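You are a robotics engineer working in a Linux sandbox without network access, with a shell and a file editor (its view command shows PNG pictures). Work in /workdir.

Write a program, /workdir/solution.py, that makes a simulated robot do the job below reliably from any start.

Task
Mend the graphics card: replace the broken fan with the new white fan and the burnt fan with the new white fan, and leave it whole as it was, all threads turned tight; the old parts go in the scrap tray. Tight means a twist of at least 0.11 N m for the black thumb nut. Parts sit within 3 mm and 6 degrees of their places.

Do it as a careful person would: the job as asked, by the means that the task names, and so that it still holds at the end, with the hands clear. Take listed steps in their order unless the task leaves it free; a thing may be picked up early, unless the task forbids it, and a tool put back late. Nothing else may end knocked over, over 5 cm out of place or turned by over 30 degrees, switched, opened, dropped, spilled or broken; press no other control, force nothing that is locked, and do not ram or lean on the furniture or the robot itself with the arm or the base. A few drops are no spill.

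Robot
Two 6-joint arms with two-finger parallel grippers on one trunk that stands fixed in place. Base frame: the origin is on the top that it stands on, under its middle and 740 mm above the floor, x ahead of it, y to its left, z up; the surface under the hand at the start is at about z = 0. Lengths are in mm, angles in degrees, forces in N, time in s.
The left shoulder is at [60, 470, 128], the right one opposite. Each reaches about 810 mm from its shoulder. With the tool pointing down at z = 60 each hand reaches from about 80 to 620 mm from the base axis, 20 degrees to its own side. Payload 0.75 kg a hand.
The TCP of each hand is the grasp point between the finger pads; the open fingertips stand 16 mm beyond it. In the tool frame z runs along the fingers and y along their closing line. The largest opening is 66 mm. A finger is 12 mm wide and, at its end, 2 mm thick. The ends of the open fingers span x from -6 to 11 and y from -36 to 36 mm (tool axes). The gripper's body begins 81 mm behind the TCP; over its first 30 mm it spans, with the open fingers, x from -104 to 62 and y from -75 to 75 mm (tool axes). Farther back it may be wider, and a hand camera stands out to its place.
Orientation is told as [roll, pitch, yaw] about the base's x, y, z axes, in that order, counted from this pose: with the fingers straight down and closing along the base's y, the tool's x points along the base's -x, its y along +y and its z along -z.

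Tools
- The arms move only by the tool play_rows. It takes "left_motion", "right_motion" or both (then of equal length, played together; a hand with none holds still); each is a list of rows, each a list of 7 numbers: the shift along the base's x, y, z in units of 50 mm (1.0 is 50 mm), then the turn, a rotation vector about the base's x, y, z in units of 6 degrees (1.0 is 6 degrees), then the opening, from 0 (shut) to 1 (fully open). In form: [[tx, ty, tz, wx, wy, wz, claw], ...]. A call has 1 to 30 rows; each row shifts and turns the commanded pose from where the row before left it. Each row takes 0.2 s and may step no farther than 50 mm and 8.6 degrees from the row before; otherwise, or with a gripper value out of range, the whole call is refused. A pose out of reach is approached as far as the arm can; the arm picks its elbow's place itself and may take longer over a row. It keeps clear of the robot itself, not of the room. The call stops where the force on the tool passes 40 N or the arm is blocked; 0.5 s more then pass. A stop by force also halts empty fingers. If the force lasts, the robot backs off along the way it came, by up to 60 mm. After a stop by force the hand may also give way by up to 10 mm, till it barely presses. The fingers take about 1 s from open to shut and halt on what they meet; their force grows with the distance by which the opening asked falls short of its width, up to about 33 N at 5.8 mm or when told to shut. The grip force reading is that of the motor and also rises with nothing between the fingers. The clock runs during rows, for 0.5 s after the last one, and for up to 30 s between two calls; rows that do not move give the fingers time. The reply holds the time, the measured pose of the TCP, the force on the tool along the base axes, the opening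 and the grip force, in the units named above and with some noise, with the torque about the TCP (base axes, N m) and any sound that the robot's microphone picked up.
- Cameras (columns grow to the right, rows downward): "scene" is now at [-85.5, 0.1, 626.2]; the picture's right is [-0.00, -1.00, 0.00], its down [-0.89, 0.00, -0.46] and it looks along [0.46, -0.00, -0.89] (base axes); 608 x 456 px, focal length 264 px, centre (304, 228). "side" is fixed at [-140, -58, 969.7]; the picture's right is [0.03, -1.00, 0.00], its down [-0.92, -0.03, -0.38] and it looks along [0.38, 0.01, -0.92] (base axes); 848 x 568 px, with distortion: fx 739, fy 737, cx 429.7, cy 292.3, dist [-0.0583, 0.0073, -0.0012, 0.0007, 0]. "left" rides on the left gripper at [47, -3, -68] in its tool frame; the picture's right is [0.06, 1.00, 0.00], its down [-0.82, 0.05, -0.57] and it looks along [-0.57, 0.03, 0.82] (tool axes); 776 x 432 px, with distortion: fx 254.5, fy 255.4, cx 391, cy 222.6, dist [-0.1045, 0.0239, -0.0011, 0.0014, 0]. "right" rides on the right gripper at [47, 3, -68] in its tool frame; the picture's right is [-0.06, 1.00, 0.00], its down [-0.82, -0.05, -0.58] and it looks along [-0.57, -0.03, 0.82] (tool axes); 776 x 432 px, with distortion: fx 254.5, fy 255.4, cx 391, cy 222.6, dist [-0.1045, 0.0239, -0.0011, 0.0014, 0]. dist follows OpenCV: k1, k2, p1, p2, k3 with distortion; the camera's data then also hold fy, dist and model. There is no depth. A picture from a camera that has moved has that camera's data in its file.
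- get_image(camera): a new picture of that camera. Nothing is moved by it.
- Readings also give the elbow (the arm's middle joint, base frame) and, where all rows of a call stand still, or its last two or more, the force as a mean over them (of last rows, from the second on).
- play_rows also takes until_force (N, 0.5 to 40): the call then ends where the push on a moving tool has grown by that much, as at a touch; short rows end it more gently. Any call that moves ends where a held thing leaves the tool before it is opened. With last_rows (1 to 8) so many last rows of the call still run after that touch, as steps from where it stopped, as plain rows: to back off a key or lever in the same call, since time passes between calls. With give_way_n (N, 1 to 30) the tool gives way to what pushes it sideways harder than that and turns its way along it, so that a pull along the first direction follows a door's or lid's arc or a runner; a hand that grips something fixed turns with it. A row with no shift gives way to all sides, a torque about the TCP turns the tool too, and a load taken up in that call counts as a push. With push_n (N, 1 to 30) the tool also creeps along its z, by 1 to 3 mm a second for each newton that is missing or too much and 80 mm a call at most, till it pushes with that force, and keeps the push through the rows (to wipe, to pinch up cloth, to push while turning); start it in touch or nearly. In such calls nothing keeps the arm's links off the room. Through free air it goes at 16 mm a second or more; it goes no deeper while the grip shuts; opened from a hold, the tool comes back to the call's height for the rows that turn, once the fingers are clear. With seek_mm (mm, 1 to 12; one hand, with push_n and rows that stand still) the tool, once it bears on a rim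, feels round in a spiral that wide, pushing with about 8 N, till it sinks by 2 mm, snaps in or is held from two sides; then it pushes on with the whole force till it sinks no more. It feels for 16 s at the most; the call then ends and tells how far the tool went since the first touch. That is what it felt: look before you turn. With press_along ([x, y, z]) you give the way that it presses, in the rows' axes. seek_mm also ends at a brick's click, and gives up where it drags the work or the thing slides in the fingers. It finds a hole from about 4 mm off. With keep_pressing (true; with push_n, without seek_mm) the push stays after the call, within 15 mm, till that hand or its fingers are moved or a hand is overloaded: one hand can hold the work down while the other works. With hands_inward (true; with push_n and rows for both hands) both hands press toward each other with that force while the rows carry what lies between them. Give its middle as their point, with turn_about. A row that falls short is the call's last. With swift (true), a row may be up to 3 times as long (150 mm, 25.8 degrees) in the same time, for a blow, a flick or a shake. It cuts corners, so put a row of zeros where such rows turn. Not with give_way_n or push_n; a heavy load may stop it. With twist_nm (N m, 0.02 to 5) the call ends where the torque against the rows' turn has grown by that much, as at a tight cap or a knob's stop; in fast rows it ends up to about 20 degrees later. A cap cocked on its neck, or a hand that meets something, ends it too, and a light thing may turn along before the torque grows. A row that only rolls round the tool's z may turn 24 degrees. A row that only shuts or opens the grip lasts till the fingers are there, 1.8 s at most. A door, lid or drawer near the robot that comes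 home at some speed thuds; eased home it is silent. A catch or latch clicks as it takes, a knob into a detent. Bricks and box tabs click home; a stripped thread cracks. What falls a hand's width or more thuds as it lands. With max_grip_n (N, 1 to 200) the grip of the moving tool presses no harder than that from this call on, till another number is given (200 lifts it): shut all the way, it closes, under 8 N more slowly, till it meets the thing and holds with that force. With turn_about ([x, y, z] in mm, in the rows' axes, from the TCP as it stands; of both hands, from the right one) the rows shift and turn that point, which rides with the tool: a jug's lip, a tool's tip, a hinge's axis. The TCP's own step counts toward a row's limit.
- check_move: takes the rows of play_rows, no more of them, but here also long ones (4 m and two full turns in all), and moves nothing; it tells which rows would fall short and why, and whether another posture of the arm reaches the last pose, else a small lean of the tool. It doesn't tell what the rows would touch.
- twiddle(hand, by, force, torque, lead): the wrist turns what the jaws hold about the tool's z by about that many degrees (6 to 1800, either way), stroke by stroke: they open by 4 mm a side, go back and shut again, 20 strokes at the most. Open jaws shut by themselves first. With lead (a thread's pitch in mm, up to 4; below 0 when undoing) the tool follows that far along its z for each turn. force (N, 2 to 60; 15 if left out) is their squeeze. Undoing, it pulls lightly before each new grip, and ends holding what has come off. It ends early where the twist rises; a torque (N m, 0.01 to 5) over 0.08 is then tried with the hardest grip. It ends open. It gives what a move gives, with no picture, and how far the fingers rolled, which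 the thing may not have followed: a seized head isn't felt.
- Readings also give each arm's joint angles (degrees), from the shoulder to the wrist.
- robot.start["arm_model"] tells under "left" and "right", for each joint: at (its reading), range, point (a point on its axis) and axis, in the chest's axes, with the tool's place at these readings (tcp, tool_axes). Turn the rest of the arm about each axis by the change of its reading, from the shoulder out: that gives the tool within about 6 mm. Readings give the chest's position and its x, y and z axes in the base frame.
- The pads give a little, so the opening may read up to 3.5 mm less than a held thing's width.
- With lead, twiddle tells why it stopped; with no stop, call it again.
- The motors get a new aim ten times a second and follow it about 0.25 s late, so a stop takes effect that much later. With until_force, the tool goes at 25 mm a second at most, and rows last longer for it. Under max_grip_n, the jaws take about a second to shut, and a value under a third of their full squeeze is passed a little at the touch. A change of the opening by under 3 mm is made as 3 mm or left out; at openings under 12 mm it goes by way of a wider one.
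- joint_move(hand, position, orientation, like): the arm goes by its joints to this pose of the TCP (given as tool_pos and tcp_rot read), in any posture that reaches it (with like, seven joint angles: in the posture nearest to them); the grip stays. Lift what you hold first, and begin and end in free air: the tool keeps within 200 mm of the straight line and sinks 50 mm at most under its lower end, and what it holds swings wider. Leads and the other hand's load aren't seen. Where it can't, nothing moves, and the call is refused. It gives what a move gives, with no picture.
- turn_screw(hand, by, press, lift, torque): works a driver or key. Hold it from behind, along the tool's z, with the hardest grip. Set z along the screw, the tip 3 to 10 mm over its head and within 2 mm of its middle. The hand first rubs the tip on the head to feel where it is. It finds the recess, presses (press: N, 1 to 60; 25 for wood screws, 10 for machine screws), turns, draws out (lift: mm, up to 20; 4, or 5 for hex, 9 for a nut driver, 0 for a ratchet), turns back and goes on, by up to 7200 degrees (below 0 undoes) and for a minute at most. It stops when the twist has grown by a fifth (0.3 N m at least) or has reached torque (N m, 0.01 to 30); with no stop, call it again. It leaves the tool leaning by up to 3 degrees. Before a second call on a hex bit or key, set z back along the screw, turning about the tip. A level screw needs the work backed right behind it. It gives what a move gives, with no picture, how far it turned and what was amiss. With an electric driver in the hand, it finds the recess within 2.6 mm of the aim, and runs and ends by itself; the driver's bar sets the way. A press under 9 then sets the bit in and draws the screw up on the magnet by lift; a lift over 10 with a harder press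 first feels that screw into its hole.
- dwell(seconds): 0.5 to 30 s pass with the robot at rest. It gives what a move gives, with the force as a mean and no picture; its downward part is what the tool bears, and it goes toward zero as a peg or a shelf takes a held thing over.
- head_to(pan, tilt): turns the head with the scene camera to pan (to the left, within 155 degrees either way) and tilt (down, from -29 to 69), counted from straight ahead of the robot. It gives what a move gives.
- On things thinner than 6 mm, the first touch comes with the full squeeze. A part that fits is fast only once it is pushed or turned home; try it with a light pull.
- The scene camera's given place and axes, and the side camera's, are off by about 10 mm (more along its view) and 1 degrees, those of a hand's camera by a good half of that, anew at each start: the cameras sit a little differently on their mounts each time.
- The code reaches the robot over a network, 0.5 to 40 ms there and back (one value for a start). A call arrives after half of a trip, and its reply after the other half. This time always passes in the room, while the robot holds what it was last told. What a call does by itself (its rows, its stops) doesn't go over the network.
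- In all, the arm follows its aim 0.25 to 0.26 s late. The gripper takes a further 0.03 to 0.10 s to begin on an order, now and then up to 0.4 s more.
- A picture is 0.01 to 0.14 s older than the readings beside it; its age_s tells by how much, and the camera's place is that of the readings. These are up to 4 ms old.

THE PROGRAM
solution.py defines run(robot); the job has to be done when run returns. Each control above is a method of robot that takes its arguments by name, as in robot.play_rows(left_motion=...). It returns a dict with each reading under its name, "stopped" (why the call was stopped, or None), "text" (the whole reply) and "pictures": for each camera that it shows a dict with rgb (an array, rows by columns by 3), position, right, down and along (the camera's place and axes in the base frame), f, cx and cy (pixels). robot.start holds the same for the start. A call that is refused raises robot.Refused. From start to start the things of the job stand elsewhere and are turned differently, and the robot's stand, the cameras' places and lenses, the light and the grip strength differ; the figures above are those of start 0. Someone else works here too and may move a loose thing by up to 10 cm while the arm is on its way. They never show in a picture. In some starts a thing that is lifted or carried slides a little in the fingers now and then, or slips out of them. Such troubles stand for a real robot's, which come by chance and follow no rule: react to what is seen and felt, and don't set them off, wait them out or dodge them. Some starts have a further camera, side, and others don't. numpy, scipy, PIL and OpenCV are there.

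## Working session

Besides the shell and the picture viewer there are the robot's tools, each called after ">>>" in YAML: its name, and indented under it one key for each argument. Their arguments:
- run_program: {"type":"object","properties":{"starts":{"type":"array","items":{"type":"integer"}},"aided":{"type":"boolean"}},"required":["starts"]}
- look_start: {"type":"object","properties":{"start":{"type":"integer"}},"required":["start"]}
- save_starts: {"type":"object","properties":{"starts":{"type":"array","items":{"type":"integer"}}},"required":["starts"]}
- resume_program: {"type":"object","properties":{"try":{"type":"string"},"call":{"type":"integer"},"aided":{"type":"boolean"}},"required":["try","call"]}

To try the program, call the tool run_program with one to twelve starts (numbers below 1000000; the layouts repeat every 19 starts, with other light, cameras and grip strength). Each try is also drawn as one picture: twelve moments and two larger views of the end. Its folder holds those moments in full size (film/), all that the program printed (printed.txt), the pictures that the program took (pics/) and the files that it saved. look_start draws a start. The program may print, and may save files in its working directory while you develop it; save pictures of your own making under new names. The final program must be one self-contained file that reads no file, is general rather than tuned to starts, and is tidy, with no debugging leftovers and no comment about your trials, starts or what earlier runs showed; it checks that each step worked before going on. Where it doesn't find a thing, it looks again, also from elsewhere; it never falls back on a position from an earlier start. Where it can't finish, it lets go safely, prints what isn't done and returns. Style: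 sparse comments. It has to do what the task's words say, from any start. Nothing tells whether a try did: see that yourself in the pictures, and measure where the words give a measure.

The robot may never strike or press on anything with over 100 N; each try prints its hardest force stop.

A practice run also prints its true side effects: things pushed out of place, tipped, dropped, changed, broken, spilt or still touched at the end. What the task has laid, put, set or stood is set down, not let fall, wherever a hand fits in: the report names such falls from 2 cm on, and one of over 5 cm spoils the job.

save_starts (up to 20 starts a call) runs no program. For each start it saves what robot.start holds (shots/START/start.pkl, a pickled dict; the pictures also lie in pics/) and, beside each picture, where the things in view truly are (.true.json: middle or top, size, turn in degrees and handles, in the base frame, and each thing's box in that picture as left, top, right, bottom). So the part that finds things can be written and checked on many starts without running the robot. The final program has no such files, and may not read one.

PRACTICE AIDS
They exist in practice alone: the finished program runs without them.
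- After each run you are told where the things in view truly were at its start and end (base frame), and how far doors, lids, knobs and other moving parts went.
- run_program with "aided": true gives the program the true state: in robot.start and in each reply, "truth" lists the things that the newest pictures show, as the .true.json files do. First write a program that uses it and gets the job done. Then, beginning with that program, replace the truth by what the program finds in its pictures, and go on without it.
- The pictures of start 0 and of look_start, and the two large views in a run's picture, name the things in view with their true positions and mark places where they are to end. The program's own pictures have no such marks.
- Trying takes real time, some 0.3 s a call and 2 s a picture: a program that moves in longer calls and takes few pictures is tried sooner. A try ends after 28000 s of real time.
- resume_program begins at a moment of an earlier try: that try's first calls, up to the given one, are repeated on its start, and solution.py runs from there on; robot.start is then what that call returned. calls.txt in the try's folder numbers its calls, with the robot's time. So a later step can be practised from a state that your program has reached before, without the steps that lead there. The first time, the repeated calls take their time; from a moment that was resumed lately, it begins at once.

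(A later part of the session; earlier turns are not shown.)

```bash
cd /workdir; cat src/d_arm.py
```

```text
# ---------------------------------------------------------------- the arms

def finger_edges(width):
    E = np.vstack([line([8.54, 2.16, 14], [15.74, 18, -22], [1, 0, .5], 1.6),
                   line([6.5, .04, 15.12], [.5, -.06, 14.9], [0, -.2, 1], .75),
                   line([-2.23, .15, 13], [-23.28, 6.02, -45], [-1, 0, 0], 2)])
    E[:, 1] += width / 2
    return np.vstack([E, E * np.tile([1, -1, 1], 3)])


def camera_mount(view, given, width):
    """The hand camera's true pose in the tool's frame, from the fingers in its picture."""
    E, light = finger_edges(width), view.rgb.max(2)
    soft = cv2.GaussianBlur(np.clip(light, 40, 100), (0, 0), 2)
    across = view.normals(inv(given), E)[1]
    shifts = np.array(list(itertools.product(range(-12, 13), range(-12, 13), range(-20, 21, 2))))
    uv = view.project(apply(inv(given), E[:, :3]) - shifts[:, None])
    best = shifts[(sample(soft, uv + 3 * across) - sample(soft, uv - 3 * across)).mean(1).argmax()]
    x, _, _, share = fit(view, lambda x: inv(given @ twist(x)), lambda *_: [(-light, E)],
                         np.diag([6, 6, 10, .75, .75, .75]) ** 2, (6, 3, 2, 2), np.r_[best, 0, 0, 0])
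    return given @ twist(x), share


def about_pads(x):
    return flat(0, 0, 10) @ twist(x) @ flat(0, 0, -10)


def polyline(points):
    return np.vstack([np.linspace(a, b, 8) for a, b in zip(points, points[1:])])


def round_trunk(A, B):
    """Corners that keep the way between two poses off the trunk."""
    gaps = np.hypot(*np.linspace(A[:2, 3], B[:2, 3]).T)
    if gaps.min() > min(170, gaps[0], gaps[-1]) - 5:
        return []
    x = np.clip(max(A[0, 3], B[0, 3]), 140, 170)
    return [flat(x - P[0, 3], 0) @ P for P in (A, B) if P[0, 3] < x - 10]


class Chain:
    """An arm's kinematics."""

    def __init__(self, start, hand):
        model, chest = start['arm_model'][hand], np.array(start['chest position'])
        self.zero = np.array(model['at'])[JOINTS]
        self.points = np.array(model['point'])[JOINTS] + chest
        self.axes = np.array(model['axis'])[JOINTS]
        self.axes /= np.linalg.norm(self.axes, axis=1)[:, None]
        self.tool = pose(Rotation.from_matrix(np.array(model['tool_axes']).T).as_matrix(), model['tcp'] + chest)

    def links(self, q):
        turns = [pose(R, p - R @ p) for p, R in zip(self.points, rot(self.axes * (q - self.zero)[:, None]))]
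        return np.array(list(itertools.accumulate(turns, np.matmul)))

    def fk(self, q):
        return self.links(q)[-1] @ self.tool

    def jacobian(self, q, ahead=0.):
        links = self.links(q)
        axes = np.einsum('nij,nj->ni', links[:, :3, :3], self.axes)
        points = np.einsum('nij,nj->ni', links[:, :3, :3], self.points) + links[:, :3, 3]
        point = apply(links[-1] @ self.tool, [0, 0, ahead])
        return np.vstack([np.radians(np.cross(axes, point - points)).T, axes.T])

    def ik(self, T, q):
        for _ in range(60):
            step = np.linalg.solve(self.jacobian(q), diff(T, self.fk(q)))
            q = q + step / max(1, abs(step).max() / 12)
            if abs(step).max() < 1e-3:
                return q
        raise Trouble('a pose is out of reach')


class Arm:
    """Moves one arm in true poses.

    The joints' offsets from their readings are estimated from the pictures, together with the pose of the
    thing looked at. Their sag and friction are learned as the arm moves, and the aim leads them by that much.
    """
    FRICTION = np.array([.36, .68, .35, .06, .06, .4])
    SCATTER = np.array([.1, .12, .18, .08, .08, .15])

    def __init__(self, robot, hand):
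        self.robot, self.hand = robot, hand
        self.chain = Chain(robot.start, hand)
        self.shoulder = self.chain.points[1]
        self.rest = down([300, np.sign(self.shoulder[1]) * 440, 240])
        self.read(robot.start)
        self.command, self.aim, self.opening, self.usual = self.reading, self.q, 1., self.joints
        self.drag = np.c_[np.zeros(6), self.FRICTION]
        self.drag_P = np.array([np.diag(s) ** 2 for s in zip([.15, .4, .3, .1, .1, .15], [.1, .2, .1, 0, 0, .12])])
        self.offsets, self.q_seen = np.zeros(6), self.q
        self.P = np.diag([1, 1.5, 1.5, 2.5, 2.5, 3] + [0] * 6) ** 2
        self.subject = self.held = self.hold = self.view = None
        self.in_step, self.busy = False, False
        self.given_mount = self.mount = inv(self.reading) @ View(robot.start['pictures'][hand]).T
        self.clockwise = -np.sign(self.chain.jacobian(self.q)[5, 5])

    def read(self, reply):
        self.position, self.angles = reply[self.hand + '_tool_pos'], reply[self.hand + '_tcp_rot']
        self.joints = reply[self.hand + '_joint angles']
        self.reading = pose(Rotation.from_euler('xyz', self.angles, degrees=True).as_matrix() @ DOWN, self.position)
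        self.q = self.chain.ik(self.reading, np.array(self.joints)[JOINTS])
        self.width = reply[self.hand + '_grip_width']
        self.torque = -np.dot(reply[self.hand + '_moment'], self.reading[:3, 2])
        self.borne = reply[self.hand + '_ft_force'][2]
        self.r = reply  #dev

    def at(self):
        return self.chain.fk(self.q + self.offsets)

    # Reach

    def stretch(self, T):
        return np.linalg.norm(apply(T, [0, 0, -HAND]) - self.shoulder)

    def outward(self, T):
        way = (T[:3, 3] - self.shoulder) * [1, 1, 0]
        return way / np.linalg.norm(way)

    def bearing(self, T):
        return np.degrees(np.arctan2(*self.outward(T)[1::-1]))

    def handy_yaw(self, T, period):
        """Of the frame's like turns, the one that twists the wrist least."""
        twisted = heading(T) - self.bearing(T)
        return wrap(twisted, period) - twisted

    def cramp(self, T):
        """How much too near the gripper's body comes to the arm's own foot or to the trunk, or the forearm to the trunk."""
        x, y, _ = apply(inv(T), [[*self.shoulder[:2], T[2, 3] + 95], [0, 0, T[2, 3] + 95]]).T
        forearm = np.hypot(*np.linspace(self.shoulder, apply(T, [0, 0, -HAND]))[:, :2].T).min()
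        return max(0, 95 - forearm, *[100, 40] - np.hypot(np.maximum(abs(x + 21) - 83, 0), np.maximum(abs(y) - 75, 0)))

    def strain(self, T):
        """The cramp, and how much too far the elbow is folded or too nearly the wrist is straight."""
        if self.stretch(T) > REACH:
            return 3 * self.cramp(T)
        q = self.chain.ik(T, np.array(self.usual)[JOINTS])
        return 3 * self.cramp(T) + 8 * max(0, q[2] - 150, 30 - q[4])

    def within_reach(self, T):
        axis = np.cross(self.outward(T), [0, 0, 1])
        leaned = (pose(rot(axis * angle) @ T[:3, :3], T[:3, 3]) for angle in range(60))
        return next((L for L in leaned if self.stretch(L) <= REACH + 4), T)

    # Commands

    def sync(self):
        """Makes the commanded pose known again, as it is not at first, after a stop or after falling short."""
        self.command, self.aim, self.in_step = self.reading, self.q, False
        with contextlib.suppress(self.robot.Refused):
            self.read(self.robot.joint_move(hand=self.hand, position=self.position, orientation=self.angles, like=self.joints))
            self.in_step = True
        self.drag_P[:, 0, 0] += .15 ** 2

    def unwind(self):
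        """Goes back to the usual posture from one with the wrist flipped over."""
        self.move(self.within_reach(up(self.at(), 220 - self.at()[2, 3])))
        self.read(self.robot.joint_move(hand=self.hand, position=self.rest[:3, 3].tolist(), orientation=[0, 0, 0], like=self.usual))
        self.sync()

    def play(self, aims, opening=None):
        self.opening = self.opening if opening is None else opening
        rows, start, here = [], self.q, self.at()
        for aim in aims:
            step = diff(self.chain.fk(aim), self.command)
            most = 8.2 if (aim - self.aim)[:5].any() else 23.6
            n = int(max(np.linalg.norm(step[:3]) / 48, np.linalg.norm(step[3:]) / most)) + 1
            rows += [(step / n / [50, 50, 50, 6, 6, 6]).tolist() + [float(self.opening)]] * n
            self.command, self.aim = self.chain.fk(aim), aim
        stopped = None
        while rows and not stopped:
            reply = self.robot.play_rows(**{self.hand + '_motion': rows[:30]})
            self.read(reply)
            rows, stopped = rows[30:], reply['stopped']
            dev_reply(self, reply)  #dev
        self.drag_P[:, 0, 0] += (.006 * abs(self.q - start)[:5].max()) ** 2
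        if stopped:
            self.command, self.aim, self.in_step = self.reading, self.q, False
        if self.held and self.width < self.held.width - 5:
            lost, self.held = self.held, None
            lost.lose((self.at() if stopped else here) @ self.hold)
            self.subject = None
            raise Trouble(f'the {lost.name} slipped out of the fingers')
        if stopped:
            raise Trouble(stopped)

    def lead(self, q, way=0):
        sag = self.chain.jacobian(q)[2] * [0, .11, .14, 0, 0, 0]
        return sag + self.drag[:, 0] + way * self.drag[:, 1]

    def learn(self, way, freed=False):
        miss = self.aim - self.q - self.lead(self.q, way)
        if not self.in_step or abs(miss).max() > 2:
            return
        for j in np.flatnonzero((abs(way) > .99) | WRIST & freed):
            h, P = np.array([1, way[j]]), self.drag_P[j]
            P[0, 0] += (.3 * self.SCATTER[j]) ** 2
            gain = P @ h / (h @ P @ h + self.SCATTER[j] ** 2)
            self.drag[j] += gain * miss[j]
            P -= np.outer(gain, h @ P)

    def grip(self, opening):
        self.play([self.aim], opening)

    def relax(self):
        self.play([self.q + self.lead(self.q)])

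    def roll(self, by):
        self.play(np.linspace(self.aim, self.aim + [0, 0, 0, 0, 0, by * self.clockwise], int(abs(by) / 23.5) + 2)[1:])

    def roll_to(self, angle):
        self.roll(angle - self.aim[5] * self.clockwise)

    def move(self, *goals, step=35., opening=None):
        """Straight lines through free air; the last joint takes its own way so that it stays in range."""
        q, aims, arm = self.q + self.offsets, [], np.array([1, 1, 1, 1, 1, 0])
        for goal in goals:
            end = self.chain.ik(goal, q)
            end[5] = np.clip(wrap(end[5]), -172, 172)
            start, spin = self.chain.fk(q * arm), np.array([q[5], end[5]])
            d = diff(self.chain.fk(end * arm), start)
            turn = d[3:] + [0, 0, self.clockwise * (spin[0] - spin[1])]
            n = int(max(np.linalg.norm(d[:3]) / step, np.linalg.norm(turn) / 7.5)) + 1
            for s in np.arange(1, n + 1) / n:
                p = self.chain.ik(pose(rot(d[3:] * s) @ start[:3, :3], start[:3, 3] + d[:3] * s), q * arm)
                p[5] += spin @ [1 - s, s]
                way, q = np.clip((p - q) / .05, -1, 1), p
                aims.append(q - self.offsets + self.lead(q - self.offsets, way))
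        self.play(aims + aims[-1:], opening)
        if (abs(self.aim - self.q)[:5] > [2, 3, 3, 1, 1]).any():
            dev('   FELL SHORT', self.aim - self.q)  #dev
            self.sync()
        else:
            self.learn(way)

    def swing(self, T, opening=None):
        """For turning the hand from down to level and back, where the forearm rolls a long way."""
        here = self.at()
        d = diff(T, here)
        self.move(*[pose(rot(d[3:] * s) @ here[:3, :3], here[:3, 3] + d[:3] * s) for s in np.arange(1, 15) / 14], opening=opening)

    def beside_middle(self):
        side = np.sign(self.shoulder[1])
        return down([MEETING[0], side * 200, MEETING[2]], -90 * side)

    def travel(self, T, opening=None):
        if slant(self.at()) > 55:
            self.move(self.at() @ flat(0, 0, -35), step=12)
            self.swing(self.beside_middle())
        here, goals = self.at(), [T]
        if apart(here, T) > 25 or np.linalg.norm(diff(here, T)[3:]) > 20:
            start, end = (up(P, max(0, TRAVEL_Z - P[2, 3])) for P in (here, T))
            goals = [P for P in (start, *round_trunk(start, end), end) if not np.allclose(P, here) and not np.allclose(P, T)] + goals
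        self.move(*map(self.within_reach, goals), opening=opening)

    # Fine moves

    def nudge(self, dq, rows=2, shake=False):
        """A small step of the joints; a shake of the last one frees the wrist, which then needs no lead."""
        sticky = ~(WRIST & shake)
        way = np.sign(dq) * (abs(dq) > [.01, .01, .01, .02, .02, .15]) * sticky
        half = self.drag[:, 1] / 2
        resting = np.clip(self.aim - self.q - self.lead(self.q), -half, half) * (way == 0) * sticky
        aims = self.q + self.lead(self.q + dq, way) + resting + np.outer(np.linspace(0, 1, rows) if rows > 2 else (1, 1), dq)
        aims[0, 5] += 1.5 * shake
        self.play(aims)
        return way

    def settle(self, T, side=.6, height=1., tilt=1., yaw=.5):
        """Brings the fingertips to the pose, leaving as many of the sticky joints alone as it can."""
        weights, tips, drag = np.array([20, 20, 1 / height, 1 / tilt, 1 / tilt, 10]), flat(0, 0, TIP), self.drag.copy()
        for attempt in range(12):
            miss, J = diff(T @ tips, self.at() @ tips), self.chain.jacobian(self.q + self.offsets, TIP)
            if attempt and miss[2] < -1.5 and self.borne > 20:
                self.drag = drag
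                raise Trouble('something is in the way of the hand')
            for large in ([], [1], [0], [2], [0, 1], [1, 2], [0, 2], [0, 1, 2]):
                used, dq = large + [3, 4, 5], np.zeros(6)
                dq[used] = np.linalg.lstsq(weights[:, None] * J[:, used], weights * miss, rcond=None)[0]
                left = miss - J @ dq
                if max(abs(left[2]) / height, np.hypot(*left[3:5]) / tilt) < 1 + (attempt / 7) ** 2 and np.hypot(*left[:2]) < .1:
                    break
            if not large and np.hypot(*miss[:2]) < side and abs(miss[5]) < yaw:
                break
            if abs(dq).max() > 4:
                self.move(T, step=15)
            else:
                q0 = self.q  #dev
                self.learn(self.nudge(dq, shake=True), freed=True)
                if VERBOSE: dev('      nudge', miss, dq, self.q - q0 - dq)  #dev
        dev('   settle', attempt, -diff(T @ tips, self.at() @ tips))  #dev
        miss = diff(T @ tips, self.at() @ tips)
        if np.linalg.norm(miss[:3]) > 4 or abs(miss[5]) > yaw + 3:
            raise Trouble('the hand does not get to its place')

    def plumb(self, q):
        """Joint step that lowers the fingertips straight by 1 mm, with the shoulder and the wrist alone."""
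        dq, used = np.zeros(6), [1, 3, 4, 5]
        dq[used] = np.linalg.solve(self.chain.jacobian(q, TIP)[np.ix_([0, 1, 2, 5], used)], [0, 0, -1, 0])
        return dq

    def above(self, T, by):
        """The pose from which sinking by that much leads to T."""
        q = self.chain.ik(T, self.q)
        return self.chain.fk(q - by * self.plumb(q - by / 2 * self.plumb(q)))

    def sink(self, by):
        """Returns the share of the way that the hand went."""
        q, before = self.q + self.offsets, apply(self.at(), [0, 0, TIP])[2]
        self.nudge(by * self.plumb(q + by / 2 * self.plumb(q)), 2 + int(abs(by) / 3))
        return (before - apply(self.at(), [0, 0, TIP])[2]) / by

    def give(self):
        """The way down that one degree of the shoulder makes: a measure for light pushes."""
        return 1 / abs(self.plumb(self.q)[1])

    def touch_down(self, limit, share=.65):
        floor = self.at()[2, 3] - limit
        while self.sink(self.give()) > share:
            if self.at()[2, 3] < floor:
                raise Trouble('nothing bears the part')

    def steer(self, T, shake=0.):
        """The shoulder's aim creeps down, to a light push at most, while the wrist keeps the fingertips over T.

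        Returns whether something bears the hand.
        """
        J, tips = self.chain.jacobian(self.q + self.offsets, TIP), flat(0, 0, TIP)
        miss, way = diff(T @ tips, self.at() @ tips)[[0, 1, 5]], np.zeros(6)
        way[1] = -np.sign(J[2, 1])

        def push():
            return (self.aim - self.q - self.lead(self.q, way))[1] * way[1]

        aim = self.aim + way * (np.clip(push() + .25, 0, .9) - push())
        dq = np.r_[0, 0, 0, .7 * np.linalg.solve(J[[0, 1, 5], 3:], miss)]
        sticky = np.sign(dq) * (abs(dq) > [0, 0, 0, .04, .04, .2]) * (not shake)
        aim = np.where(WRIST & ((sticky != 0) | bool(shake)), self.q + dq + self.lead(self.q, sticky), aim)
        self.play(aim + np.outer([shake, -shake, 0] if shake else [0, 0], np.arange(6) == 5))
        if VERBOSE: dev('      steer', miss, round(push(), 2), self.r[self.hand + '_ft_force'])  #dev
        return push() > .65

    def lift(self, by):
        goal = self.at()[2, 3] + by
        for _ in range(5):
            if self.at()[2, 3] < goal - 3:
                self.sink(self.at()[2, 3] - goal)
        return self.at()[2, 3] > goal - by / 2

    # Holding

    def grasp(self, thing, grip):
        """Shuts the fingers on a thing; grip is the pose meant for the tool in the thing's frame."""
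        self.grip(0)
        self.subject = None
        if abs(self.width + 1.5 - thing.width) > 2.5:
            raise Trouble(f'the fingers did not close on the {thing.name}')
        self.held, self.hold = thing, twist(diff(inv(self.at()) @ thing.T @ grip) * [1, 0, 1, 0, 1, 0]) @ inv(grip)
        thing.seated, thing.handled, thing.failed_grips = False, True, []

    def release(self, room):
        self.relax()
        thing, self.held, self.subject = self.held, None, None
        thing.T = self.at() @ self.hold
        self.grip(min(1, (thing.width + room) / 66))

    def carried(self):
        return self.at() @ self.hold

    # Seeing

    def snap(self):
        picture = self.robot.get_image(camera=self.hand)['pictures'][self.hand]
        dev_picture(self, picture)  #dev
        return View(picture)

    def picture(self, with_load=False):
        view, to_camera = self.snap(), inv(self.mount)
        rim = polyline(np.array([[-30, 8, -62], [-1.5, 0, 15], [8.4, 0, 15.2], [8.4, 1.8, 15.2], [18.5, 24, -36],
                                 [22, 45, -45], [20, 70, -60]]) + [0, self.width / 2, 0])
        for side in (1, -1):
            uv = view.project(apply(to_camera, rim * [1, side, 1]))
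            far = uv[-1, 0] + side * 600
            view.hide(np.vstack([uv, [far, uv[-1, 1]], [far, 900], [uv[0, 0], 900]]))
        if self.held and not with_load:
            loop = polyline(np.array([[1, 1, 0], [1, -1, 0], [-1, -1, 0], [-1, 1, 0], [1, 1, 0]]))
            for z in (0, .5, 1):
                view.hide(view.project(apply(to_camera @ self.hold, (loop + [0, 0, z]) * self.held.size)))
        return view

    def calibrate(self):
        self.mount, share = camera_mount(self.snap(), self.given_mount, self.width)
        dev('   mount', self.hand, diff(inv(self.given_mount) @ self.mount), share)  #dev
        return share > .6

    def seen(self, T):
        return inv(self.at() @ self.mount) @ T

    def refine(self, thing, T, start):
        """Fits the thing and the joints' offsets to the picture; returns merit, pose, offsets and covariance."""
        way = abs(self.q - self.q_seen)[:5].max()
        drift = np.r_[np.array([.06, .06, .06, .15, .15]) + .01 * way, .05 + .001 * way, .1, .1, 0, 0, 0, .02]
        x, P = np.r_[np.zeros(6), diff(inv(thing.T) @ T)], self.P + np.diag(drift ** 2)
        propped = thing.fallen and (slant(T) > 1 or T[2, 3] > 1)
        tracked = thing is self.subject and np.hypot(*x[6:8]) < 8 and abs(x[11]) < 5
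        if tracked:
            T = thing.T
        else:
            T, spread = (T, thing.fallen_spread) if propped else (level(T), thing.spread)
            x, P = np.zeros(12), linalg.block_diag(P[:6, :6], np.diag(spread) ** 2)
        x[6:8] += start

        def place(x):
            return inv(self.chain.fk(self.q + self.offsets + x[:6]) @ self.mount) @ T @ twist(x[6:])

        x, P, count, share = fit(self.view, place, thing.edges, P, thing.reaches, x)
        doubt = np.trace(np.linalg.inv(np.linalg.inv(P)[6:, 6:])[:2, :2]) ** .5
        FITS.append((count, round(float(share), 2), round(float(doubt), 1)))  #dev
        sound = count >= thing.least * (1 - .3 * tracked) and share > thing.least_share - .15 * tracked and doubt < 2.5
        merit = count * share ** 3 * sound * thing.trust(self.view, place(x)) * (1 - .1 * propped)
        return merit, T @ twist(x[6:]), self.offsets + x[:6], P

    def locate(self, thing, places, span, limit, allowed):
        leans, least = (thing.leans, .65) if len(places) > 1 else ([0], .45)
        found = [(score, T @ D) for T in places for score, D in
                 match(self.view, self.seen(T), thing.near, span, thing.turns(limit), thing.step, thing.in_sight)]
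        found = sorted((item for item in found if item[0] > least and allowed(item[1])), key=lambda item: -item[0])
        fits = [self.refine(thing, T @ twist([0, 0, 0, lean, 0, 0]), start)
                for _, T in found[:2 + min(len(places), 12)] for start in thing.starts for lean in leans]
        fits = [result for result in fits if result[0] and allowed(result[1])]
        dev_look(self, thing, found, fits)  #dev
        return [(*result, thing.overturned) for result in fits]

    def look(self, thing, span=40, allowed=lambda T: True):
        """Finds a thing near its last known place, lying anyhow if it fell; corrects its pose and the joints' offsets."""
        self.view, rounds, faces, limit = self.picture(), [[thing.T]], [thing.overturned], thing.turn_limit
        if thing.fallen and thing is not self.subject:
            rounds, faces, span, limit = thing.landings(), [not thing.overturned] + faces, span + 30, 90
        for places in rounds:
            fits = []
            for thing.overturned in faces:
                fits += self.locate(thing, places, span, limit, allowed)
            if fits:
                _, thing.T, self.offsets, self.P, thing.overturned = max(fits, key=lambda result: result[0])
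                self.subject, self.q_seen = thing, self.q
                return True
        return False

    def height_above(self, thing):
        """The tool's height in a thing's frame, by the camera alone."""
        X = self.seen(thing.T)
        x, _, count, share = fit(self.picture(), lambda x: X @ twist(x), thing.edges, np.diag([3, 3, 6, 1, 1, 1]) ** 2, thing.reaches, np.zeros(6))
        dev('   height fit', count, round(share, 2), x)  #dev
        return inv(self.mount @ X @ twist(x))[2, 3]

    def inspect(self):
        """Measures how the held thing sits in the fingers, where it may have slid or swung."""
        thing, view = self.held, self.picture(with_load=True)

        def fit_from(hold, start):
            x, _, count, share = fit(view, lambda x: inv(self.mount) @ about_pads(x) @ hold, thing.edges,
                                     np.diag(thing.play) ** 2, thing.reaches_held, np.array(start, float))
            FITS.append((count * share - np.linalg.norm(x), count, round(share, 2), x))  #dev
            return (count * share - np.linalg.norm(x)) * (count >= thing.least_held and share > .6), about_pads(x) @ hold

        for swings in ([0], [-12, 12, -24, 24, -36, 36]):
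            fits = [fit_from(about_pads([0, 0, 0, 0, swing, 0]) @ self.hold, [dx, 0, dz, 0, 0, 0])
                    for swing in swings for dx in (0, -3, 3) for dz in (0, 4)]
            merit, hold = max(fits, key=lambda result: result[0])
            dev('   inspect', thing.name, swings, *max(FITS, key=lambda f: f[0])[1:]); FITS.clear()  #dev
            if merit > 0:
                self.hold = hold
                return
```

```bash
cd /workdir; sed -n 1,370p src/e_job.py
```

```text
# ---------------------------------------------------------------- the job

class Job:
    def __init__(self, robot):
        self.robot = robot
        self.arms = [Arm(robot, 'left'), Arm(robot, 'right')]
        self.card, self.tray = Card(), Tray('scrap tray')
        self.old, self.new, self.spots, self.taken = {}, {}, {}, []
        self.card_from_head, self.clear, self.free_end, self.failures = None, None, 1, 0

    # Moving about

    def park(self, arm):
        arm.travel(arm.rest)
        arm.busy = False

    def use(self, arm):
        for other in self.arms:
            if other.busy and other is not arm:
                self.park(other)
            other.busy = other is arm
        return arm

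    def other(self, arm):
        return self.arms[arm is self.arms[0]]

    def nearest(self, T):
        return min(self.arms, key=lambda arm: np.linalg.norm(T[:3, 3] - arm.shoulder))

    def home_of(self, part):
        return level(self.card.T) @ part.home

    def place_of(self, thing):
        return self.home_of(thing) if thing.seated else thing.T if slant(thing.T) > 5 else level(thing.T)

    def near_end(self, arm):
        return -np.sign(arm.outward(self.card.T) @ self.card.T[:3, 0])

    # Finding things

    def overview(self, turn=0):
        """A picture of the bench from the head, which looks from elsewhere at each turn."""
        self.use(None)
        if turn % 4 == 3 and 'side' in self.robot.start['pictures']:
            return View(self.robot.get_image(camera='side')['pictures']['side'])
        self.robot.head_to(pan=(0, 20, -20, 0)[turn % 4], tilt=(63, 60, 60, 68)[turn % 4])
        picture = self.robot.get_image(camera='scene')['pictures']['scene']
        dev_picture(None, picture)  #dev
        return View(picture)

    def others(self, thing):
        return [other for other in (self.tray, *self.card.parts) if other is not thing and (other.seated or other.T is not None)]

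    def lookalikes(self, thing):
        """Where things are known to be that could be taken for this one."""
        if thing is self.card:
            return []
        kinds = (Tray, Shroud) if isinstance(thing, (Tray, Shroud)) else type(thing)
        return [self.place_of(other) for other in self.others(thing) if isinstance(other, kinds)]

    def candidates(self, thing, view, camera, centre, span):
        """Places that look like the thing from afar, the likeliest first."""
        step = max(1.5, min(4, thing.size[1] / 10))
        found = match(view, inv(camera) @ centre, thing.far, span, thing.turns(50), step)
        dev('   candidates', thing.name, [(round(float(s), 2), (centre @ D)[:2, 3].round().tolist()) for s, D in found[:5]])  #dev
        found = [(score - apart(D, np.eye(4)) / 1500, centre @ D) for score, D in found if score > thing.likeness]
        return [T for _, T in sorted(found, key=lambda item: -item[0])
                if -120 < T[0, 3] < 420 and not printed(view, inv(camera) @ T)
                and all(apart(T, other) > 1.6 * thing.size[1] for other in self.lookalikes(thing))]

    def guesses(self, arm, thing, known):
        """Places to try for a thing: where it was, what the raised hand and the head make out, then all round."""
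        yield known
        centre, turn = level(known), self.failures
        self.use(arm).travel(down([*centre[:2, 3], 250], arm.bearing(centre) + 15 * turn * arm.clockwise))
        yield from self.candidates(thing, arm.picture(), arm.at() @ arm.mount, centre, 130)[:1]
        view = self.overview(turn)
        yield from self.candidates(thing, view, view.T, centre, 130 + 70 * (turn + 1) * thing.fallen)[:2 + turn // 2]
        for k in range(1, 10 if thing.fallen else 3):
            T = spiral(k + turn / 8, 55 if thing.fallen else 12) @ centre
            if np.hypot(*T[:2, 3]) > 130 and T[0, 3] < max(centre[0, 3], self.card.T[0, 3]) + 50:
                yield T

    def sight(self, arm, thing, stand, opening=None, close=False):
        """Takes the hand to a stand, given in the thing's frame, till it sees the thing from there."""
        def unclaimed(T):
            return all(apart(T, other) > 25 or T[2, 3] > other[2, 3] + 9 and not isinstance(thing, Nut)
                       for other in self.lookalikes(thing))

        known = thing.T
        try:
            for thing.T in [known] if close else self.guesses(arm, thing, known):
                for _ in range(3):
                    self.use(arm).travel(level(thing.T) @ stand, opening)
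                    if not arm.look(thing, 12 if close else 40, unclaimed):
                        break
                    if apart(arm.at(), level(thing.T) @ stand) < 15:
                        known = thing.T
                        return
                arm.subject = None
            raise Trouble(f'the {thing.name} is not to be seen')
        finally:
            thing.T = known

    def sight_card(self, arm, x, z=135.):
        """Looks at the card along its length, with the place x in the clear part of the picture."""
        yaw = arm.handy_yaw(self.card.T, 180)
        self.sight(arm, self.card, flat(x, 0, 0, yaw) @ down([12, 0, z]), None if arm.held else 1)

    def sight_home(self, arm, part):
        for share, z in ((.2, 150), (.72, 115)):
            self.sight_card(arm, share * part.home[0, 3], z)

    def sight_tray(self, arm):
        over = level(self.tray.T) @ flat(0, 0, 0, arm.handy_yaw(self.tray.T, 180))
        back = .5 * max(0, arm.stretch(over @ down([0, 0, 150])) - REACH)
        self.sight(arm, self.tray, inv(level(self.tray.T)) @ over @ down([-back, 0, 150]), 1)

    # Getting ready

    def wake(self, arm):
        arm.sync()
        arm.move(arm.within_reach(up(arm.at(), 20)), opening=1)
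        self.park(arm)
        for yaw in (30, -30, 60):
            if arm.calibrate():
                return
            arm.roll(yaw)
        raise Trouble('the fingers are not to be seen')

    def survey(self):
        for turn in range(4):
            view = self.overview(turn)
            for thing in (self.card, self.tray):
                thing.T = next(iter(self.candidates(thing, view, view.T, flat(200, 0, 0, -90), 560)), None)
                if thing.T is None:
                    break
            else:
                self.card_from_head = self.card.T
                return
        raise Trouble('the card and the scrap tray are not to be seen')

    def study_card(self):
        """Views from several places tell each arm's joint offsets; the hubs' colours tell the bad fans."""
        hubs = dict.fromkeys(self.card.fans, 0)
        for arm in sorted(self.arms, key=lambda arm: arm is self.nearest(self.home_of(self.card.nuts[0]))):
            for x, z in ((20, 200), (-30, 135), (90, 135), (50, 130)):
                self.sight_card(arm, x * self.near_end(arm), z)
            for fan in hubs:
                hubs[fan] += hub_colour(arm.view, arm.seen(self.home_of(fan)))
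        burnt = min(hubs, key=lambda fan: hubs[fan].sum())
        broken = min(set(hubs) - {burnt}, key=lambda fan: blueness(hubs[fan]))
        dev('   hubs', list(hubs.values()), broken.home[0, 3], burnt.home[0, 3])  #dev
        self.old, self.free_end = {'broken': broken, 'burnt': burnt}, np.sign((broken.home - burnt.home)[0, 3])
        for kind, fan in self.old.items():
            fan.name, fan.scrap = f'{kind} fan', True
            self.new[kind] = Fan('new fan', fan.home, seated=False)
        self.card.fans += self.new.values()

    def spot_for(self, part, arm):
        """A clear place on the bench within the arm's easy reach, kept for the part."""
        if (part, arm) in self.spots:
            return self.spots[part, arm]
        (x, y), source, clear = BENCH, self.place_of(part), self.clear.copy()
        for thing, T in self.taken + [(other, self.place_of(other)) for other in self.others(part)]:
            clear &= box(*np.moveaxis(apply(inv(level(T)), np.stack([x, y, 0 * x], -1))[..., :2], -1, 0), *thing.size[:2]) > 0
        room = 4 * ndimage.distance_transform_edt(np.pad(clear, 1))[1:-1, 1:-1]
        reach = x - arm.shoulder[0] + 1j * (y - arm.shoulder[1])
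        awkward = np.max([0 * x, 220 - abs(reach), abs(reach) - 470, 150 - np.hypot(x, y), x - self.card.T[0, 3]], 0)
        cost = awkward + np.hypot(x - source[0, 3], y - source[1, 3]) / 25
        options = []
        for yaw in range(-90, 90, 10):
            along = rot([0, 0, yaw])[:2, 0] * (part.size[0] - part.size[1]) / 4
            margin = np.min([ndimage.shift(room, s * along, order=1) for s in np.linspace(-1, 1, 7)], 0) - part.size[1]
            merit = np.minimum(margin, 45) - 200 * (margin < 14) - cost - abs(wrap(yaw - np.angle(reach, True), 180)) / 30
            i = np.unravel_index(merit.argmax(), merit.shape)
            options.append((merit[i], margin[i], flat(x[i], y[i], 0, yaw)))
        _, margin, spot = max(options, key=lambda option: option[0])
        dev('   spot', part.name, arm.hand, round(margin), spot[:2, 3], round(heading(spot)))  #dev
        if margin < 14:
            raise Trouble(f'there is no room for the {part.name}')
        self.taken.append((part, spot))
        return self.spots.setdefault((part, arm), spot)

    def arm_for(self, part):
        return self.nearest(self.home_of(part))

    def make_room(self):
        view = self.overview(self.failures)
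        rgb, seen = view.read(inv(view.T) @ flat(*(self.card_from_head - self.card.T)[:2, 3]), *BENCH, 0)
        blue = blueness(cv2.GaussianBlur(rgb, (0, 0), .7))
        self.clear, self.spots, self.taken = seen & (blue > .4 * np.percentile(blue, 70)), {}, [(self.card, self.card.T)]
        for part in (self.card.shroud, *self.card.nuts):
            self.spot_for(part, self.arm_for(part))

    # Picking up and setting down

    def turned_for(self, arm, part, grip, target):
        """The like turn of the target at which the fingers close across it, with the wrist least twisted."""
        yaw = round(heading(grip) / part.like_turn) * part.like_turn
        return target @ flat(0, 0, 0, arm.handy_yaw(target, 180 if part.period else 1) - yaw)

    def blocked(self, part, tool):
        """How many points of the open hand would run into something else."""
        half = min(33, (part.width + part.room) / 2)
        points = apply(tool, [[x, side * y, z] for side in (-1, 1) for xs, y, z in (
            ((-5, 3, 11), half + 3, TIP), ((-5, 11), half - 4, TIP), ((-12, 15), half + 14, -15), ((-20, 18), half + 24, -36),
            ((-104, -20, 62), 75, -81), ((-104, 62), 25, -81)) for x in xs])

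        def inside(T, half_x, half_y, top):
            x, y, z = apply(inv(T), points).T
            return (box(x, y, half_x, half_y) < 0) & (z < top)

        hit = points[:, 2] < -1
        for size in ((145, 60, 10), (135, 27, 26), (110, 32, SEAT_Z)):
            hit |= inside(self.card.T, *size)
        for other in self.others(part):
            hollow = inside(self.tray.T, 76, 46, 28) & (other is self.tray)
            hit |= inside(self.place_of(other), *other.size) & ~hollow
        return hit.sum()

    def hindrance(self, part, tool):
        failed = sum(apart(tool, T) < 10 and abs(wrap(heading(tool) - heading(T), 180)) < 20 for T in part.failed_grips)
        return 100 * self.blocked(part, tool) + 120 * failed

    def plan(self, part, source, target, arms, same_way=False):
        """The cost, the arm and the grip that best suit both the part's place and its target."""
        options = []
        places = itertools.product(part.shifts, (0, 3)) if part.fallen else [(0, 0)]
        for arm, yaw, (shift, rise) in itertools.product(arms, range(0, 360, part.like_turn), places):
            goal = self.turned_for(arm, part, part.grip(yaw), target)
            for pitch in range(-39, 40, 3):
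                grip = part.grip(yaw, pitch, shift, rise)
                twisted = abs(wrap(heading(source @ grip) - arm.bearing(source)))
                cost = (abs(pitch) + slant(source @ grip)) / 2 + twisted / 10 + 5 * max(0, twisted - 150)
                cost += 5 * sum(max(0, arm.stretch(up(T @ grip, 12)) - REACH) for T in (source, goal))
                cost += abs(shift) / 3 + 5 * rise + 50 * (same_way and not np.allclose(goal, target))
                options.append((cost, arm, grip, goal))
        best = np.inf, None, None
        for cost, arm, grip, goal in sorted(options, key=lambda option: option[0]):
            if cost < best[0] and (cost := cost + self.hindrance(part, source @ grip)) < best[0]:
                best = min(best, (cost + arm.strain(source @ grip) + arm.strain(goal @ grip), arm, grip), key=lambda option: option[0])
        dev('   plan', round(best[0]), best[1].hand, 'yaw', round(heading(best[2])), 'pitch', round(slant(best[2])), best[2][:2, 3].round())  #dev
        return best

    def come_over(self, arm, part):
        if part.seated:
            return self.sight_card(arm, np.clip(part.home[0, 3], -72, 72) if self.card.covered else 0)
        yaw = arm.handy_yaw(part.T, part.period or 1)
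        self.sight(arm, part, flat(0, 0, 0, yaw) @ down([10, 0, 115 + 20 * part.fallen]), 1)
        if part in self.card.nuts and apart(part.T, self.home_of(part)) < 5:
            part.seated, part.fallen = True, False
            raise Trouble('the thumb nut is on its stud')
        if part in self.new.values() and not part.fallen:
            turns = [part.T @ flat(0, 0, 0, angle) for angle in (0, 90, 180, -90)]
            part.T, arm.subject = min(turns, key=lambda T: abs(blade_phase(arm.view, arm.seen(T)))), None

    def enclose(self, arm, part, place, grip):
        """Brings the open fingers round a part, along its own vertical."""
        hover, goal = part.size[2] - part.grip_z + 6, place @ grip
        if slant(place):
            arm.settle(place @ up(grip, hover), side=1, height=2)
            arm.move(goal, step=4)
        else:
            arm.settle(arm.above(goal, hover), side=1, height=2)
            if arm.sink(hover) < .6:
                raise Trouble(f'the fingers meet something beside the {part.name}')
        arm.settle(goal)

    def take(self, arm, part, grip):
        stand, opening = up(grip, part.size[2] - part.grip_z + 18), min(1, (part.width + part.room) / 66)
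        if part.seated:
            self.sight(arm, self.card, part.home @ stand, opening, close=True)
            part.T = self.home_of(part)
        else:
            part.failed_grips.append(self.place_of(part) @ grip)
            self.sight(arm, part, inv(level(part.T)) @ self.place_of(part) @ stand, opening, close=True)
        self.enclose(arm, part, self.place_of(part), grip)
        arm.grasp(part, grip)
        if not arm.lift(20):
            arm.release(part.room)
            part.lose(part.T)
            raise Trouble(f'the {part.name} is stuck')

    def holder(self, part):
        return next((self.use(arm) for arm in self.arms if arm.held is part), None)

    def draw_clear(self, arm, shroud):
        """Shut fingers in one of its holes draw the shroud to where it can be gripped."""
        place, options = self.place_of(shroud), []
        for x, y in ((0, 30), (0, -30), (60, 0), (-60, 0), (50, 25), (50, -25), (-50, 25), (-50, -25)):
            goal = level(shroud.T) @ flat(x, y, -shroud.T[2, 3])
            outline = apply(inv(self.card.T) @ goal, [[x, y, 0] for x in range(-108, 109, 27) for y in (-27, 27)])
            overlap = np.maximum(0, -box(*outline.T[:2], *self.card.size[:2])).sum()
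            options.append((self.plan(shroud, goal, goal, [arm])[0] + 3 * overlap + np.hypot(x, y) / 10, goal))
        goal = min(options, key=lambda option: option[0])[1]
        way = (goal - place)[:3, 3] * [1, 1, 0]
        pull = flat(*way * (1 + 17 / np.linalg.norm(way)))
        hooks = [flat(*apply(place, [x, 0, 2]), heading(place) + yaw) @ shroud.grip(0) for x in SEATS for yaw in (0, 180)]
        hook = min(hooks, key=lambda T: 3 * (arm.cramp(T) + arm.cramp(pull @ T)) + max(0, arm.stretch(T) - REACH)
                   + apart(T, place) / 4 + abs(wrap(heading(T) - arm.bearing(T))) / 10)
        dev('   draw', way, diff(inv(place) @ hook))  #dev
        arm.travel(up(hook, 25), opening=0)
        arm.settle(hook, side=3, height=1.5, tilt=3, yaw=5)
        arm.move(up(pull @ hook, -hook[2, 3] + TIP + 4), step=8)
        shroud.lose(goal)
        arm.subject = None
        arm.lift(30)

    def turn_over(self, giver):
        """The hands meet level above the bench, where the other one takes the part by its top."""
        part, taker = giver.held, self.other(giver)
        side, had = np.sign(giver.shoulder[1]), inv(giver.hold)
        yaw = round(heading(had) / part.like_turn) * part.like_turn
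        giver.travel(giver.beside_middle())
        giver.inspect()
        giver.swing(down(MEETING, -90 * side, -90) @ inv(part.grip(yaw)) @ inv(giver.hold))
        part.T, part.overturned = giver.carried() @ twist([0, 0, part.size[2], 180, 0, 0]), False
        crossed = part is not self.card.shroud
        facing_it = down(MEETING, 90 * side, -90) @ flat(0, 0, 0, 90 * side * crossed)
        along = had[0, 3] - np.copysign(35, had[0, 3])
        grip = min((flat(along * (not crossed), 0) @ part.grip(yaw) for yaw in range(0, 360, part.like_turn)),
                   key=lambda grip: np.linalg.norm(diff(part.T @ grip, facing_it)[3:]))
        taker.busy, taker.subject = True, None
        try:
            taker.travel(taker.beside_middle(), opening=min(1, (part.width + part.room) / 66))
            for back in (60, 30):
                taker.swing(part.T @ up(grip, back))
                if not taker.look(part, 0 if back > 30 else 12):
                    raise Trouble(f'the other hand does not see the {part.name}')
                if part.overturned:
                    return giver
            self.enclose(taker, part, part.T, grip)
            taker.grasp(part, grip)
        finally:
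            if not taker.held:
                part.overturned = not part.overturned
                self.use(giver)
        giver.held = None
        giver.grip(1)
        return self.use(taker)

    def recover(self, part):
        """Lays a fallen part on a clear place, the right way up."""
        arm = self.holder(part)
        if not arm:
            def best_of(arms):
                return self.plan(part, self.place_of(part), self.place_of(part), arms)

            arm = self.nearest(part.T)
            self.come_over(arm, part)
            if best_of([arm])[0] > best_of(self.arms)[0] + 15:
                arm = self.other(arm)
                self.come_over(arm, part)
            if best_of([arm])[0] > 100 and part is self.card.shroud:
                self.draw_clear(arm, part)
                self.come_over(arm, part)
            self.take(arm, part, self.plan(part, self.place_of(part), self.spot_for(part, arm), [arm])[2])
        if part.overturned:
            arm = self.turn_over(arm)
        self.set_aside(arm)

    def fetch(self, part, target, arms, same_way=False, sight_target=None):
        """Picks a part up unless it is held already; returns the arm that holds it.

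        A load blocks the hand's camera, so the target is sighted first and the offsets found there are kept.
        """
        if part.fallen and not part.scrap:
            self.recover(part)
        if self.holder(part):
```

```bash
cd /workdir; sed -n 371,720p src/e_job.py
```

```text
            return self.holder(part)
        _, arm, _ = self.plan(part, self.place_of(part), target, arms)
        if sight_target:
            sight_target(arm)
        offsets = arm.offsets
        self.come_over(arm, part)
        self.take(arm, part, self.plan(part, self.place_of(part), target, [arm], same_way)[2])
        if sight_target:
            arm.offsets = offsets
        return arm

    def fetch_home(self, part, arms):
        """Returns the arm that holds the part, and the pose to which it has to bring it."""
        arm = self.fetch(part, self.home_of(part), arms, True, lambda arm: self.sight_home(arm, part))
        return arm, self.turned_for(arm, part, inv(arm.hold), self.home_of(part))

    def put(self, arm, target):
        part = arm.held
        T = self.turned_for(arm, part, inv(arm.hold), target)
        self.use(arm).travel(up(T @ inv(arm.hold), 40))
        arm.inspect()
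        arm.move(arm.above(arm.within_reach(T @ inv(arm.hold)), 10), step=12)
        arm.touch_down(25)
        dev('   put', part.name, diff(arm.carried(), T))  #dev
        if arm.carried()[2, 3] > T[2, 3] + 7 + 9 * part.scrap:
            self.spots.pop((part, arm), None)
            raise Trouble(f'something lies under the {part.name}')
        arm.release(part.room - 4)
        part.T = flat(*part.T[:2, 3], T[2, 3], heading(part.T))
        part.fallen = part.overturned and not part.scrap
        arm.lift(20)

    def set_aside(self, arm):
        self.put(arm, self.spot_for(arm.held, arm))

    def height_over(self, arm, T):
        miss = diff(inv(T) @ arm.carried())
        dev('   over', miss)  #dev
        return miss[2]

    def wiggle_home(self, arm, seat, rim, corner):
        """Lowers a part; where it rests on the rim of its seat it is wiggled, in a widening spiral."""
        k, borne, height = 0, False, rim + 5
        for _ in range(30):
            k += borne
            aside = flat(*corner * (.8 if height < rim + .7 else -1))
            borne = arm.steer(spiral(k, .5) @ seat @ aside @ inv(arm.hold), 2. * borne)
            height = self.height_over(arm, seat)
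            if borne and height < 2.2 or height < -3.5 or k > 9:
                break
        arm.inspect()
        return borne and abs(self.height_over(arm, seat)) < min(3.5, .7 * rim)

    def ease_in(self, arm, seat, rim, tilt=0):
        """With a tilt, one corner goes in first and guides the rest."""
        corner = np.sign(arm.outward(seat) @ seat[:3, :2]) * bool(tilt)
        entry = seat @ twist([*-corner, rim - 1, -tilt * corner[1], tilt * corner[0], 0])
        arm.travel(up(entry @ inv(arm.hold), 17))
        arm.inspect()
        arm.settle(arm.above(entry @ inv(arm.hold), 5.5), tilt=.6, yaw=.25)
        self.height_over(arm, seat)  #dev
        if not self.wiggle_home(arm, seat, rim, corner):
            arm.relax()
            arm.lift(rim + 10)
            raise Trouble(f'the {arm.held.name} does not go into its place')

    # The nuts

    def on_nut(self, arm, nut):
        return down(apply(self.home_of(nut), [0, 0, 12.5 + TIP]), heading(arm.at()))

    def reach_nut(self, arm, nut, angle):
        self.sight_home(arm, nut)
        arm.move(up(self.on_nut(arm, nut), 20), opening=.45)
        arm.roll_to(angle)
        arm.settle(arm.above(self.on_nut(arm, nut), 12), side=1, height=2)
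        arm.sink(12)

    def follow_nut(self, arm, nut):
        """The shut fingers are centred on the nut, which tells where its stud is."""
        across = level(arm.at())[:3, 1]
        miss = (apply(arm.at(), [0, 0, TIP - 3]) - self.home_of(nut)[:3, 3]) @ across
        dev('   follow', round(miss, 2))  #dev
        self.card.T, arm.subject = flat(*.7 * miss * across) @ self.card.T, None

    def pinch_nut(self, arm, nut, angle):
        if not arm.opening:
            self.follow_nut(arm, nut)
            arm.relax()
            arm.grip(.45)
        arm.roll_to(angle)
        arm.settle(self.on_nut(arm, nut))
        arm.grip(0)
        if arm.width < 10:
            nut.lose(self.home_of(nut))
        if abs(arm.width + 1.5 - nut.width) > 2.5:
            raise Trouble('the fingers did not close on the thumb nut')
        self.follow_nut(arm, nut)

    def comes_off(self, arm):
        """Light pulls, for as long as the nut gives; the camera tells that the card stays behind."""
        low, gap = arm.at()[2, 3], arm.height_above(self.card)
        for _ in range(8):
            share = arm.sink(-min(5.5, .8 * arm.give()))
            dev('   pull', round(share, 2), round(arm.give(), 1), round(arm.borne))  #dev
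            if share < .12 or arm.at()[2, 3] > low + 4.5:
                break
        dev('   pulled', round(arm.at()[2, 3] - low, 2), round(arm.height_above(self.card) - gap, 2))  #dev
        if arm.at()[2, 3] > low + 4.5 and arm.height_above(self.card) > gap + 2.2:
            return True
        if arm.at()[2, 3] > low + 1:
            arm.touch_down(12)
        arm.relax()
        return False

    def unscrew(self, arm, nut):
        self.reach_nut(arm, nut, 150)
        for _ in range(14):
            self.pinch_nut(arm, nut, 150)
            hold = inv(arm.at()) @ up(self.home_of(nut), THREAD_Z - NUT_Z - .4)
            if nut.turned > 1200:
                arm.sink(-1)
            arm.roll(-300)
            nut.turned += 300
            if nut.turned > 1900 and self.comes_off(arm):
                arm.held, arm.hold, nut.seated = nut, pose(DOWN, hold[:3, 3] * [1, 0, 1]), False
                nut.T = arm.carried()
                dev('   off after', nut.turned)  #dev
                return arm.lift(15)
        raise Trouble('the thumb nut does not come off')

    def take_off_nut(self, nut):
        arm = self.arm_for(nut)
        if nut.seated:
            self.unscrew(arm, nut)
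        if arm.held or nut.fallen:
            self.recover(nut)

    def start_nut(self, arm, nut):
        """Sets the nut on its stud, feeling for it in a spiral, and gives it its first turn."""
        nut.turned = 0
        self.sight_home(arm, nut)
        start = flat(*apply(self.home_of(nut), [0, 0, THREAD_Z - NUT_Z]), heading(arm.carried()))
        arm.move(up(start @ inv(arm.hold), 14))
        arm.inspect()
        if slant(arm.hold) > 4:
            self.set_aside(arm)
            raise Trouble('the thumb nut sat askew in the fingers')
        for k in range(9):
            arm.settle(arm.above(spiral(k, .65) @ start @ inv(arm.hold), 6.5), side=.5, yaw=2)
            self.height_over(arm, start)  #dev
            arm.touch_down(14)
            if self.height_over(arm, start) < 1.8:
                self.card.T = flat(*.6 * (arm.carried() - start)[:2, 3]) @ self.card.T
                arm.roll_to(160)
                if not self.comes_off(arm):
                    arm.held, nut.seated, nut.turned = None, True, 150
                    return
            arm.lift(8)
        raise Trouble('the thumb nut does not take the thread')

    def tighten(self, arm, nut):
        """Whole strokes at first, then short steps with the twist read after each; the wrist's friction is taken off."""
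        twists, firm = [], 0
        for _ in range(12):
            self.pinch_nut(arm, nut, -150)
            stroke, extra = 0, .1 * firm
            while stroke < 285:
                by = 300 if nut.turned < 1400 else 4 if extra > .08 else 10 if nut.turned > 2000 else 20
                arm.roll(by)
                stroke, nut.turned = stroke + by, nut.turned + by
                twists.append(arm.torque)
                extra = arm.torque - min(np.median(twists), .14)
                firm = firm + 1 if extra > .12 else 0
                if extra > .07: dev('   twist', nut.turned, round(extra, 2), round(np.median(twists), 2))  #dev
                if firm > 4 or firm > 1 and extra > .2:
                    return
        raise Trouble('the thumb nut does not get tight')

    def put_on_nut(self, nut):
        arm = self.arm_for(nut)
        if nut.seated:
            self.reach_nut(arm, nut, -150)
        else:
            self.start_nut(self.fetch(nut, self.home_of(nut), [arm]), nut)
        self.tighten(arm, nut)
        arm.relax()
        arm.grip(.45)
        arm.lift(20)

    # The shroud

    def take_off_shroud(self):
        shroud = self.card.shroud
        arm = self.arm_for(shroud)
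        if shroud.seated:
            self.fetch(shroud, self.spot_for(shroud, arm), [arm])
        if arm.held or shroud.fallen:
            self.recover(shroud)

    def put_on_shroud(self):
        shroud = self.card.shroud
        arm, seat = self.fetch_home(shroud, self.arms)
        self.ease_in(arm, seat, rim=13)
        arm.release(8)
        shroud.seated = True
        arm.lift(20)

    # The fans

    def in_tray(self, fan):
        x, y, z = apply(inv(self.tray.T), fan.T[:3, 3])
        dev('   in tray', round(x, 1), round(y, 1))  #dev
        return box(x, y, 60, 30) < 0 and z < 20

    def wedged(self, fan):
        """Whether a fallen fan lies in the tray with no room for the fingers."""
        arm = self.nearest(fan.T)
        self.come_over(arm, fan)
        cost = self.plan(fan, self.place_of(fan), self.place_of(fan), [arm])[0]
        return self.in_tray(fan) and (cost > (15 if fan.fell_from < 50 else 100) or self.failures > 4)

    def bring_low(self, arm, target):
        """As soon as it is clear of the card, the held fan goes on just above the tray's rim."""
        goal = up(self.turned_for(arm, arm.held, inv(arm.hold), target), 40)
        back, entry = (arm.carried() - goal)[:2, 3], goal
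        for T in (flat(*s * back) @ goal for s in np.linspace(0, 1, 40)):
            if box(*apply(inv(self.card.T), T[:3, 3])[:2], 110, 32) < 55 or apart(T, goal) > 160:
                break
            entry = T
        arm.travel(entry @ inv(arm.hold))
        arm.inspect()
        arm.move(arm.within_reach(goal @ inv(arm.hold)))

    def scrap_fan(self, kind):
        fan, slot = self.old[kind], flat(38 * self.free_end, 0, 4)
        if self.holder(fan) or not fan.fallen or not self.wedged(fan):
            arm = self.fetch(fan, level(self.tray.T) @ slot, self.arms, sight_target=self.sight_tray)
            self.bring_low(arm, level(self.tray.T) @ slot)
            self.put(arm, level(self.tray.T) @ slot)
        self.sight_tray(next(arm for arm in self.arms if arm.busy))
        if not self.in_tray(fan):
            fan.lose(fan.T)
            raise Trouble(f'the {fan.name} is not in the scrap tray')
        self.free_end = -np.sign(apply(inv(self.tray.T), fan.T[:3, 3])[0])

    def find_spare(self, fan):
        """Of the spares, the one that lies farthest from the card."""
        left = sum(not spare.handled for spare in self.new.values())
        for turn in range(4):
            view = self.overview(self.failures + turn)
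            found = self.candidates(fan, view, view.T, flat(220, 0, 4, -90), 600)
            found = [T for T in found if box(*apply(inv(self.card.T), T[:3, 3])[:2], *self.card.size[:2]) > 15]
            if found:
                return max(found[:left], key=lambda T: apart(T, self.card.T))
        raise Trouble('no new fan is to be seen')

    def check_fan(self, arm, fan):
        x = fan.home[0, 3]
        self.sight_card(arm, x if x * self.near_end(arm) > 0 else x / 3, 125)
        fan.T = seat = self.home_of(fan)
        seen = arm.look(fan, 12)
        miss = diff(inv(seat) @ fan.T)
        dev('   fan miss', seen, miss)  #dev
        if not seen or np.hypot(*miss[:2]) > 2 or miss[2] > 2.5 or np.linalg.norm(miss[3:]) > 3:
            raise Trouble('the new fan does not lie in its seat')
        fan.home = fan.home @ twist(np.clip(miss, -.5, .5) * [1, 1, 0, 0, 0, 1])

    def fit_fan(self, kind):
        fan = self.new[kind]
        if not fan.handled:
            fan.T = self.find_spare(fan)
        arm, seat = self.fetch_home(fan, self.arms)
        self.ease_in(arm, seat, rim=4, tilt=2)
        arm.release(12)
        fan.fallen = True
        arm.lift(20)
        self.check_fan(arm, fan)
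        fan.seated, fan.fallen = True, False

    # The whole job

    def back_off(self, arm, regrip):
        if not arm.held and arm.opening < .1:
            arm.grip(min(1, (arm.width + 14) / 66))
        rise = max(TRAVEL_Z - arm.at()[2, 3], 5)
        arm.move(arm.within_reach(flat(20 * (arm.cramp(arm.at()) > 0), 0, rise) @ arm.at()), step=10)
        if arm.q[4] < 0 and slant(arm.at()) < 55:
            arm.unwind()
        if not arm.in_step:
            arm.sync()
        if arm.held and regrip:
            self.set_aside(arm)

    def attempt(self, step, *args):
        """Tries a step till it works; after every other failure a held part is set down for a new grip."""
        troubles = Trouble, self.robot.Refused, np.linalg.LinAlgError
        for self.failures in range(8):
            try:
                dev('STEP', step.__name__, *[getattr(a, 'name', a) for a in args if not isinstance(a, Arm)], 't', max(a.r['time_s'] for a in self.arms))  #dev
                dev_state(self, step.__name__, args)  #dev
                step(*args)
                return True
            except troubles as trouble:
                print(f'{step.__name__}: {trouble}')
            for arm in self.arms:
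                with contextlib.suppress(*troubles):
                    if arm.busy:
                        self.back_off(arm, regrip=self.failures % 2 == 1)
        return False

    def leave(self):
        for arm in self.arms:
            if arm.held:
                self.set_aside(arm)
        self.use(None)

    def steps(self):
        nuts = list(zip(('first', 'second'), self.card.nuts))
        yield from ((f'get the {arm.hand} arm ready', self.wake, arm) for arm in self.arms)
        yield 'find the card and the scrap tray', self.survey
        yield 'find the bad fans', self.study_card
        yield 'find room for the parts', self.make_room
        yield from ((f'take off the {which} thumb nut', self.take_off_nut, nut) for which, nut in nuts)
        yield 'take off the shroud', self.take_off_shroud
        for kind in ('broken', 'burnt'):
            yield f'put the {kind} fan in the scrap tray', self.scrap_fan, kind
            yield f'fit a new fan for the {kind} one', self.fit_fan, kind
        yield 'put the shroud back', self.put_on_shroud
        yield from ((f'screw the {which} thumb nut tight', self.put_on_nut, nut) for which, nut in nuts)

    def mend(self):
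        steps = list(self.steps())
        steps = dev_skip(self, steps)  #dev
        while steps and self.attempt(*steps[0][1:]):
            steps.pop(0)
        self.attempt(self.leave)
        print('Not done: ' + '; '.join(step[0] for step in steps) if steps else 'The graphics card is mended.')


def run(robot):
    Job(robot).mend()
```

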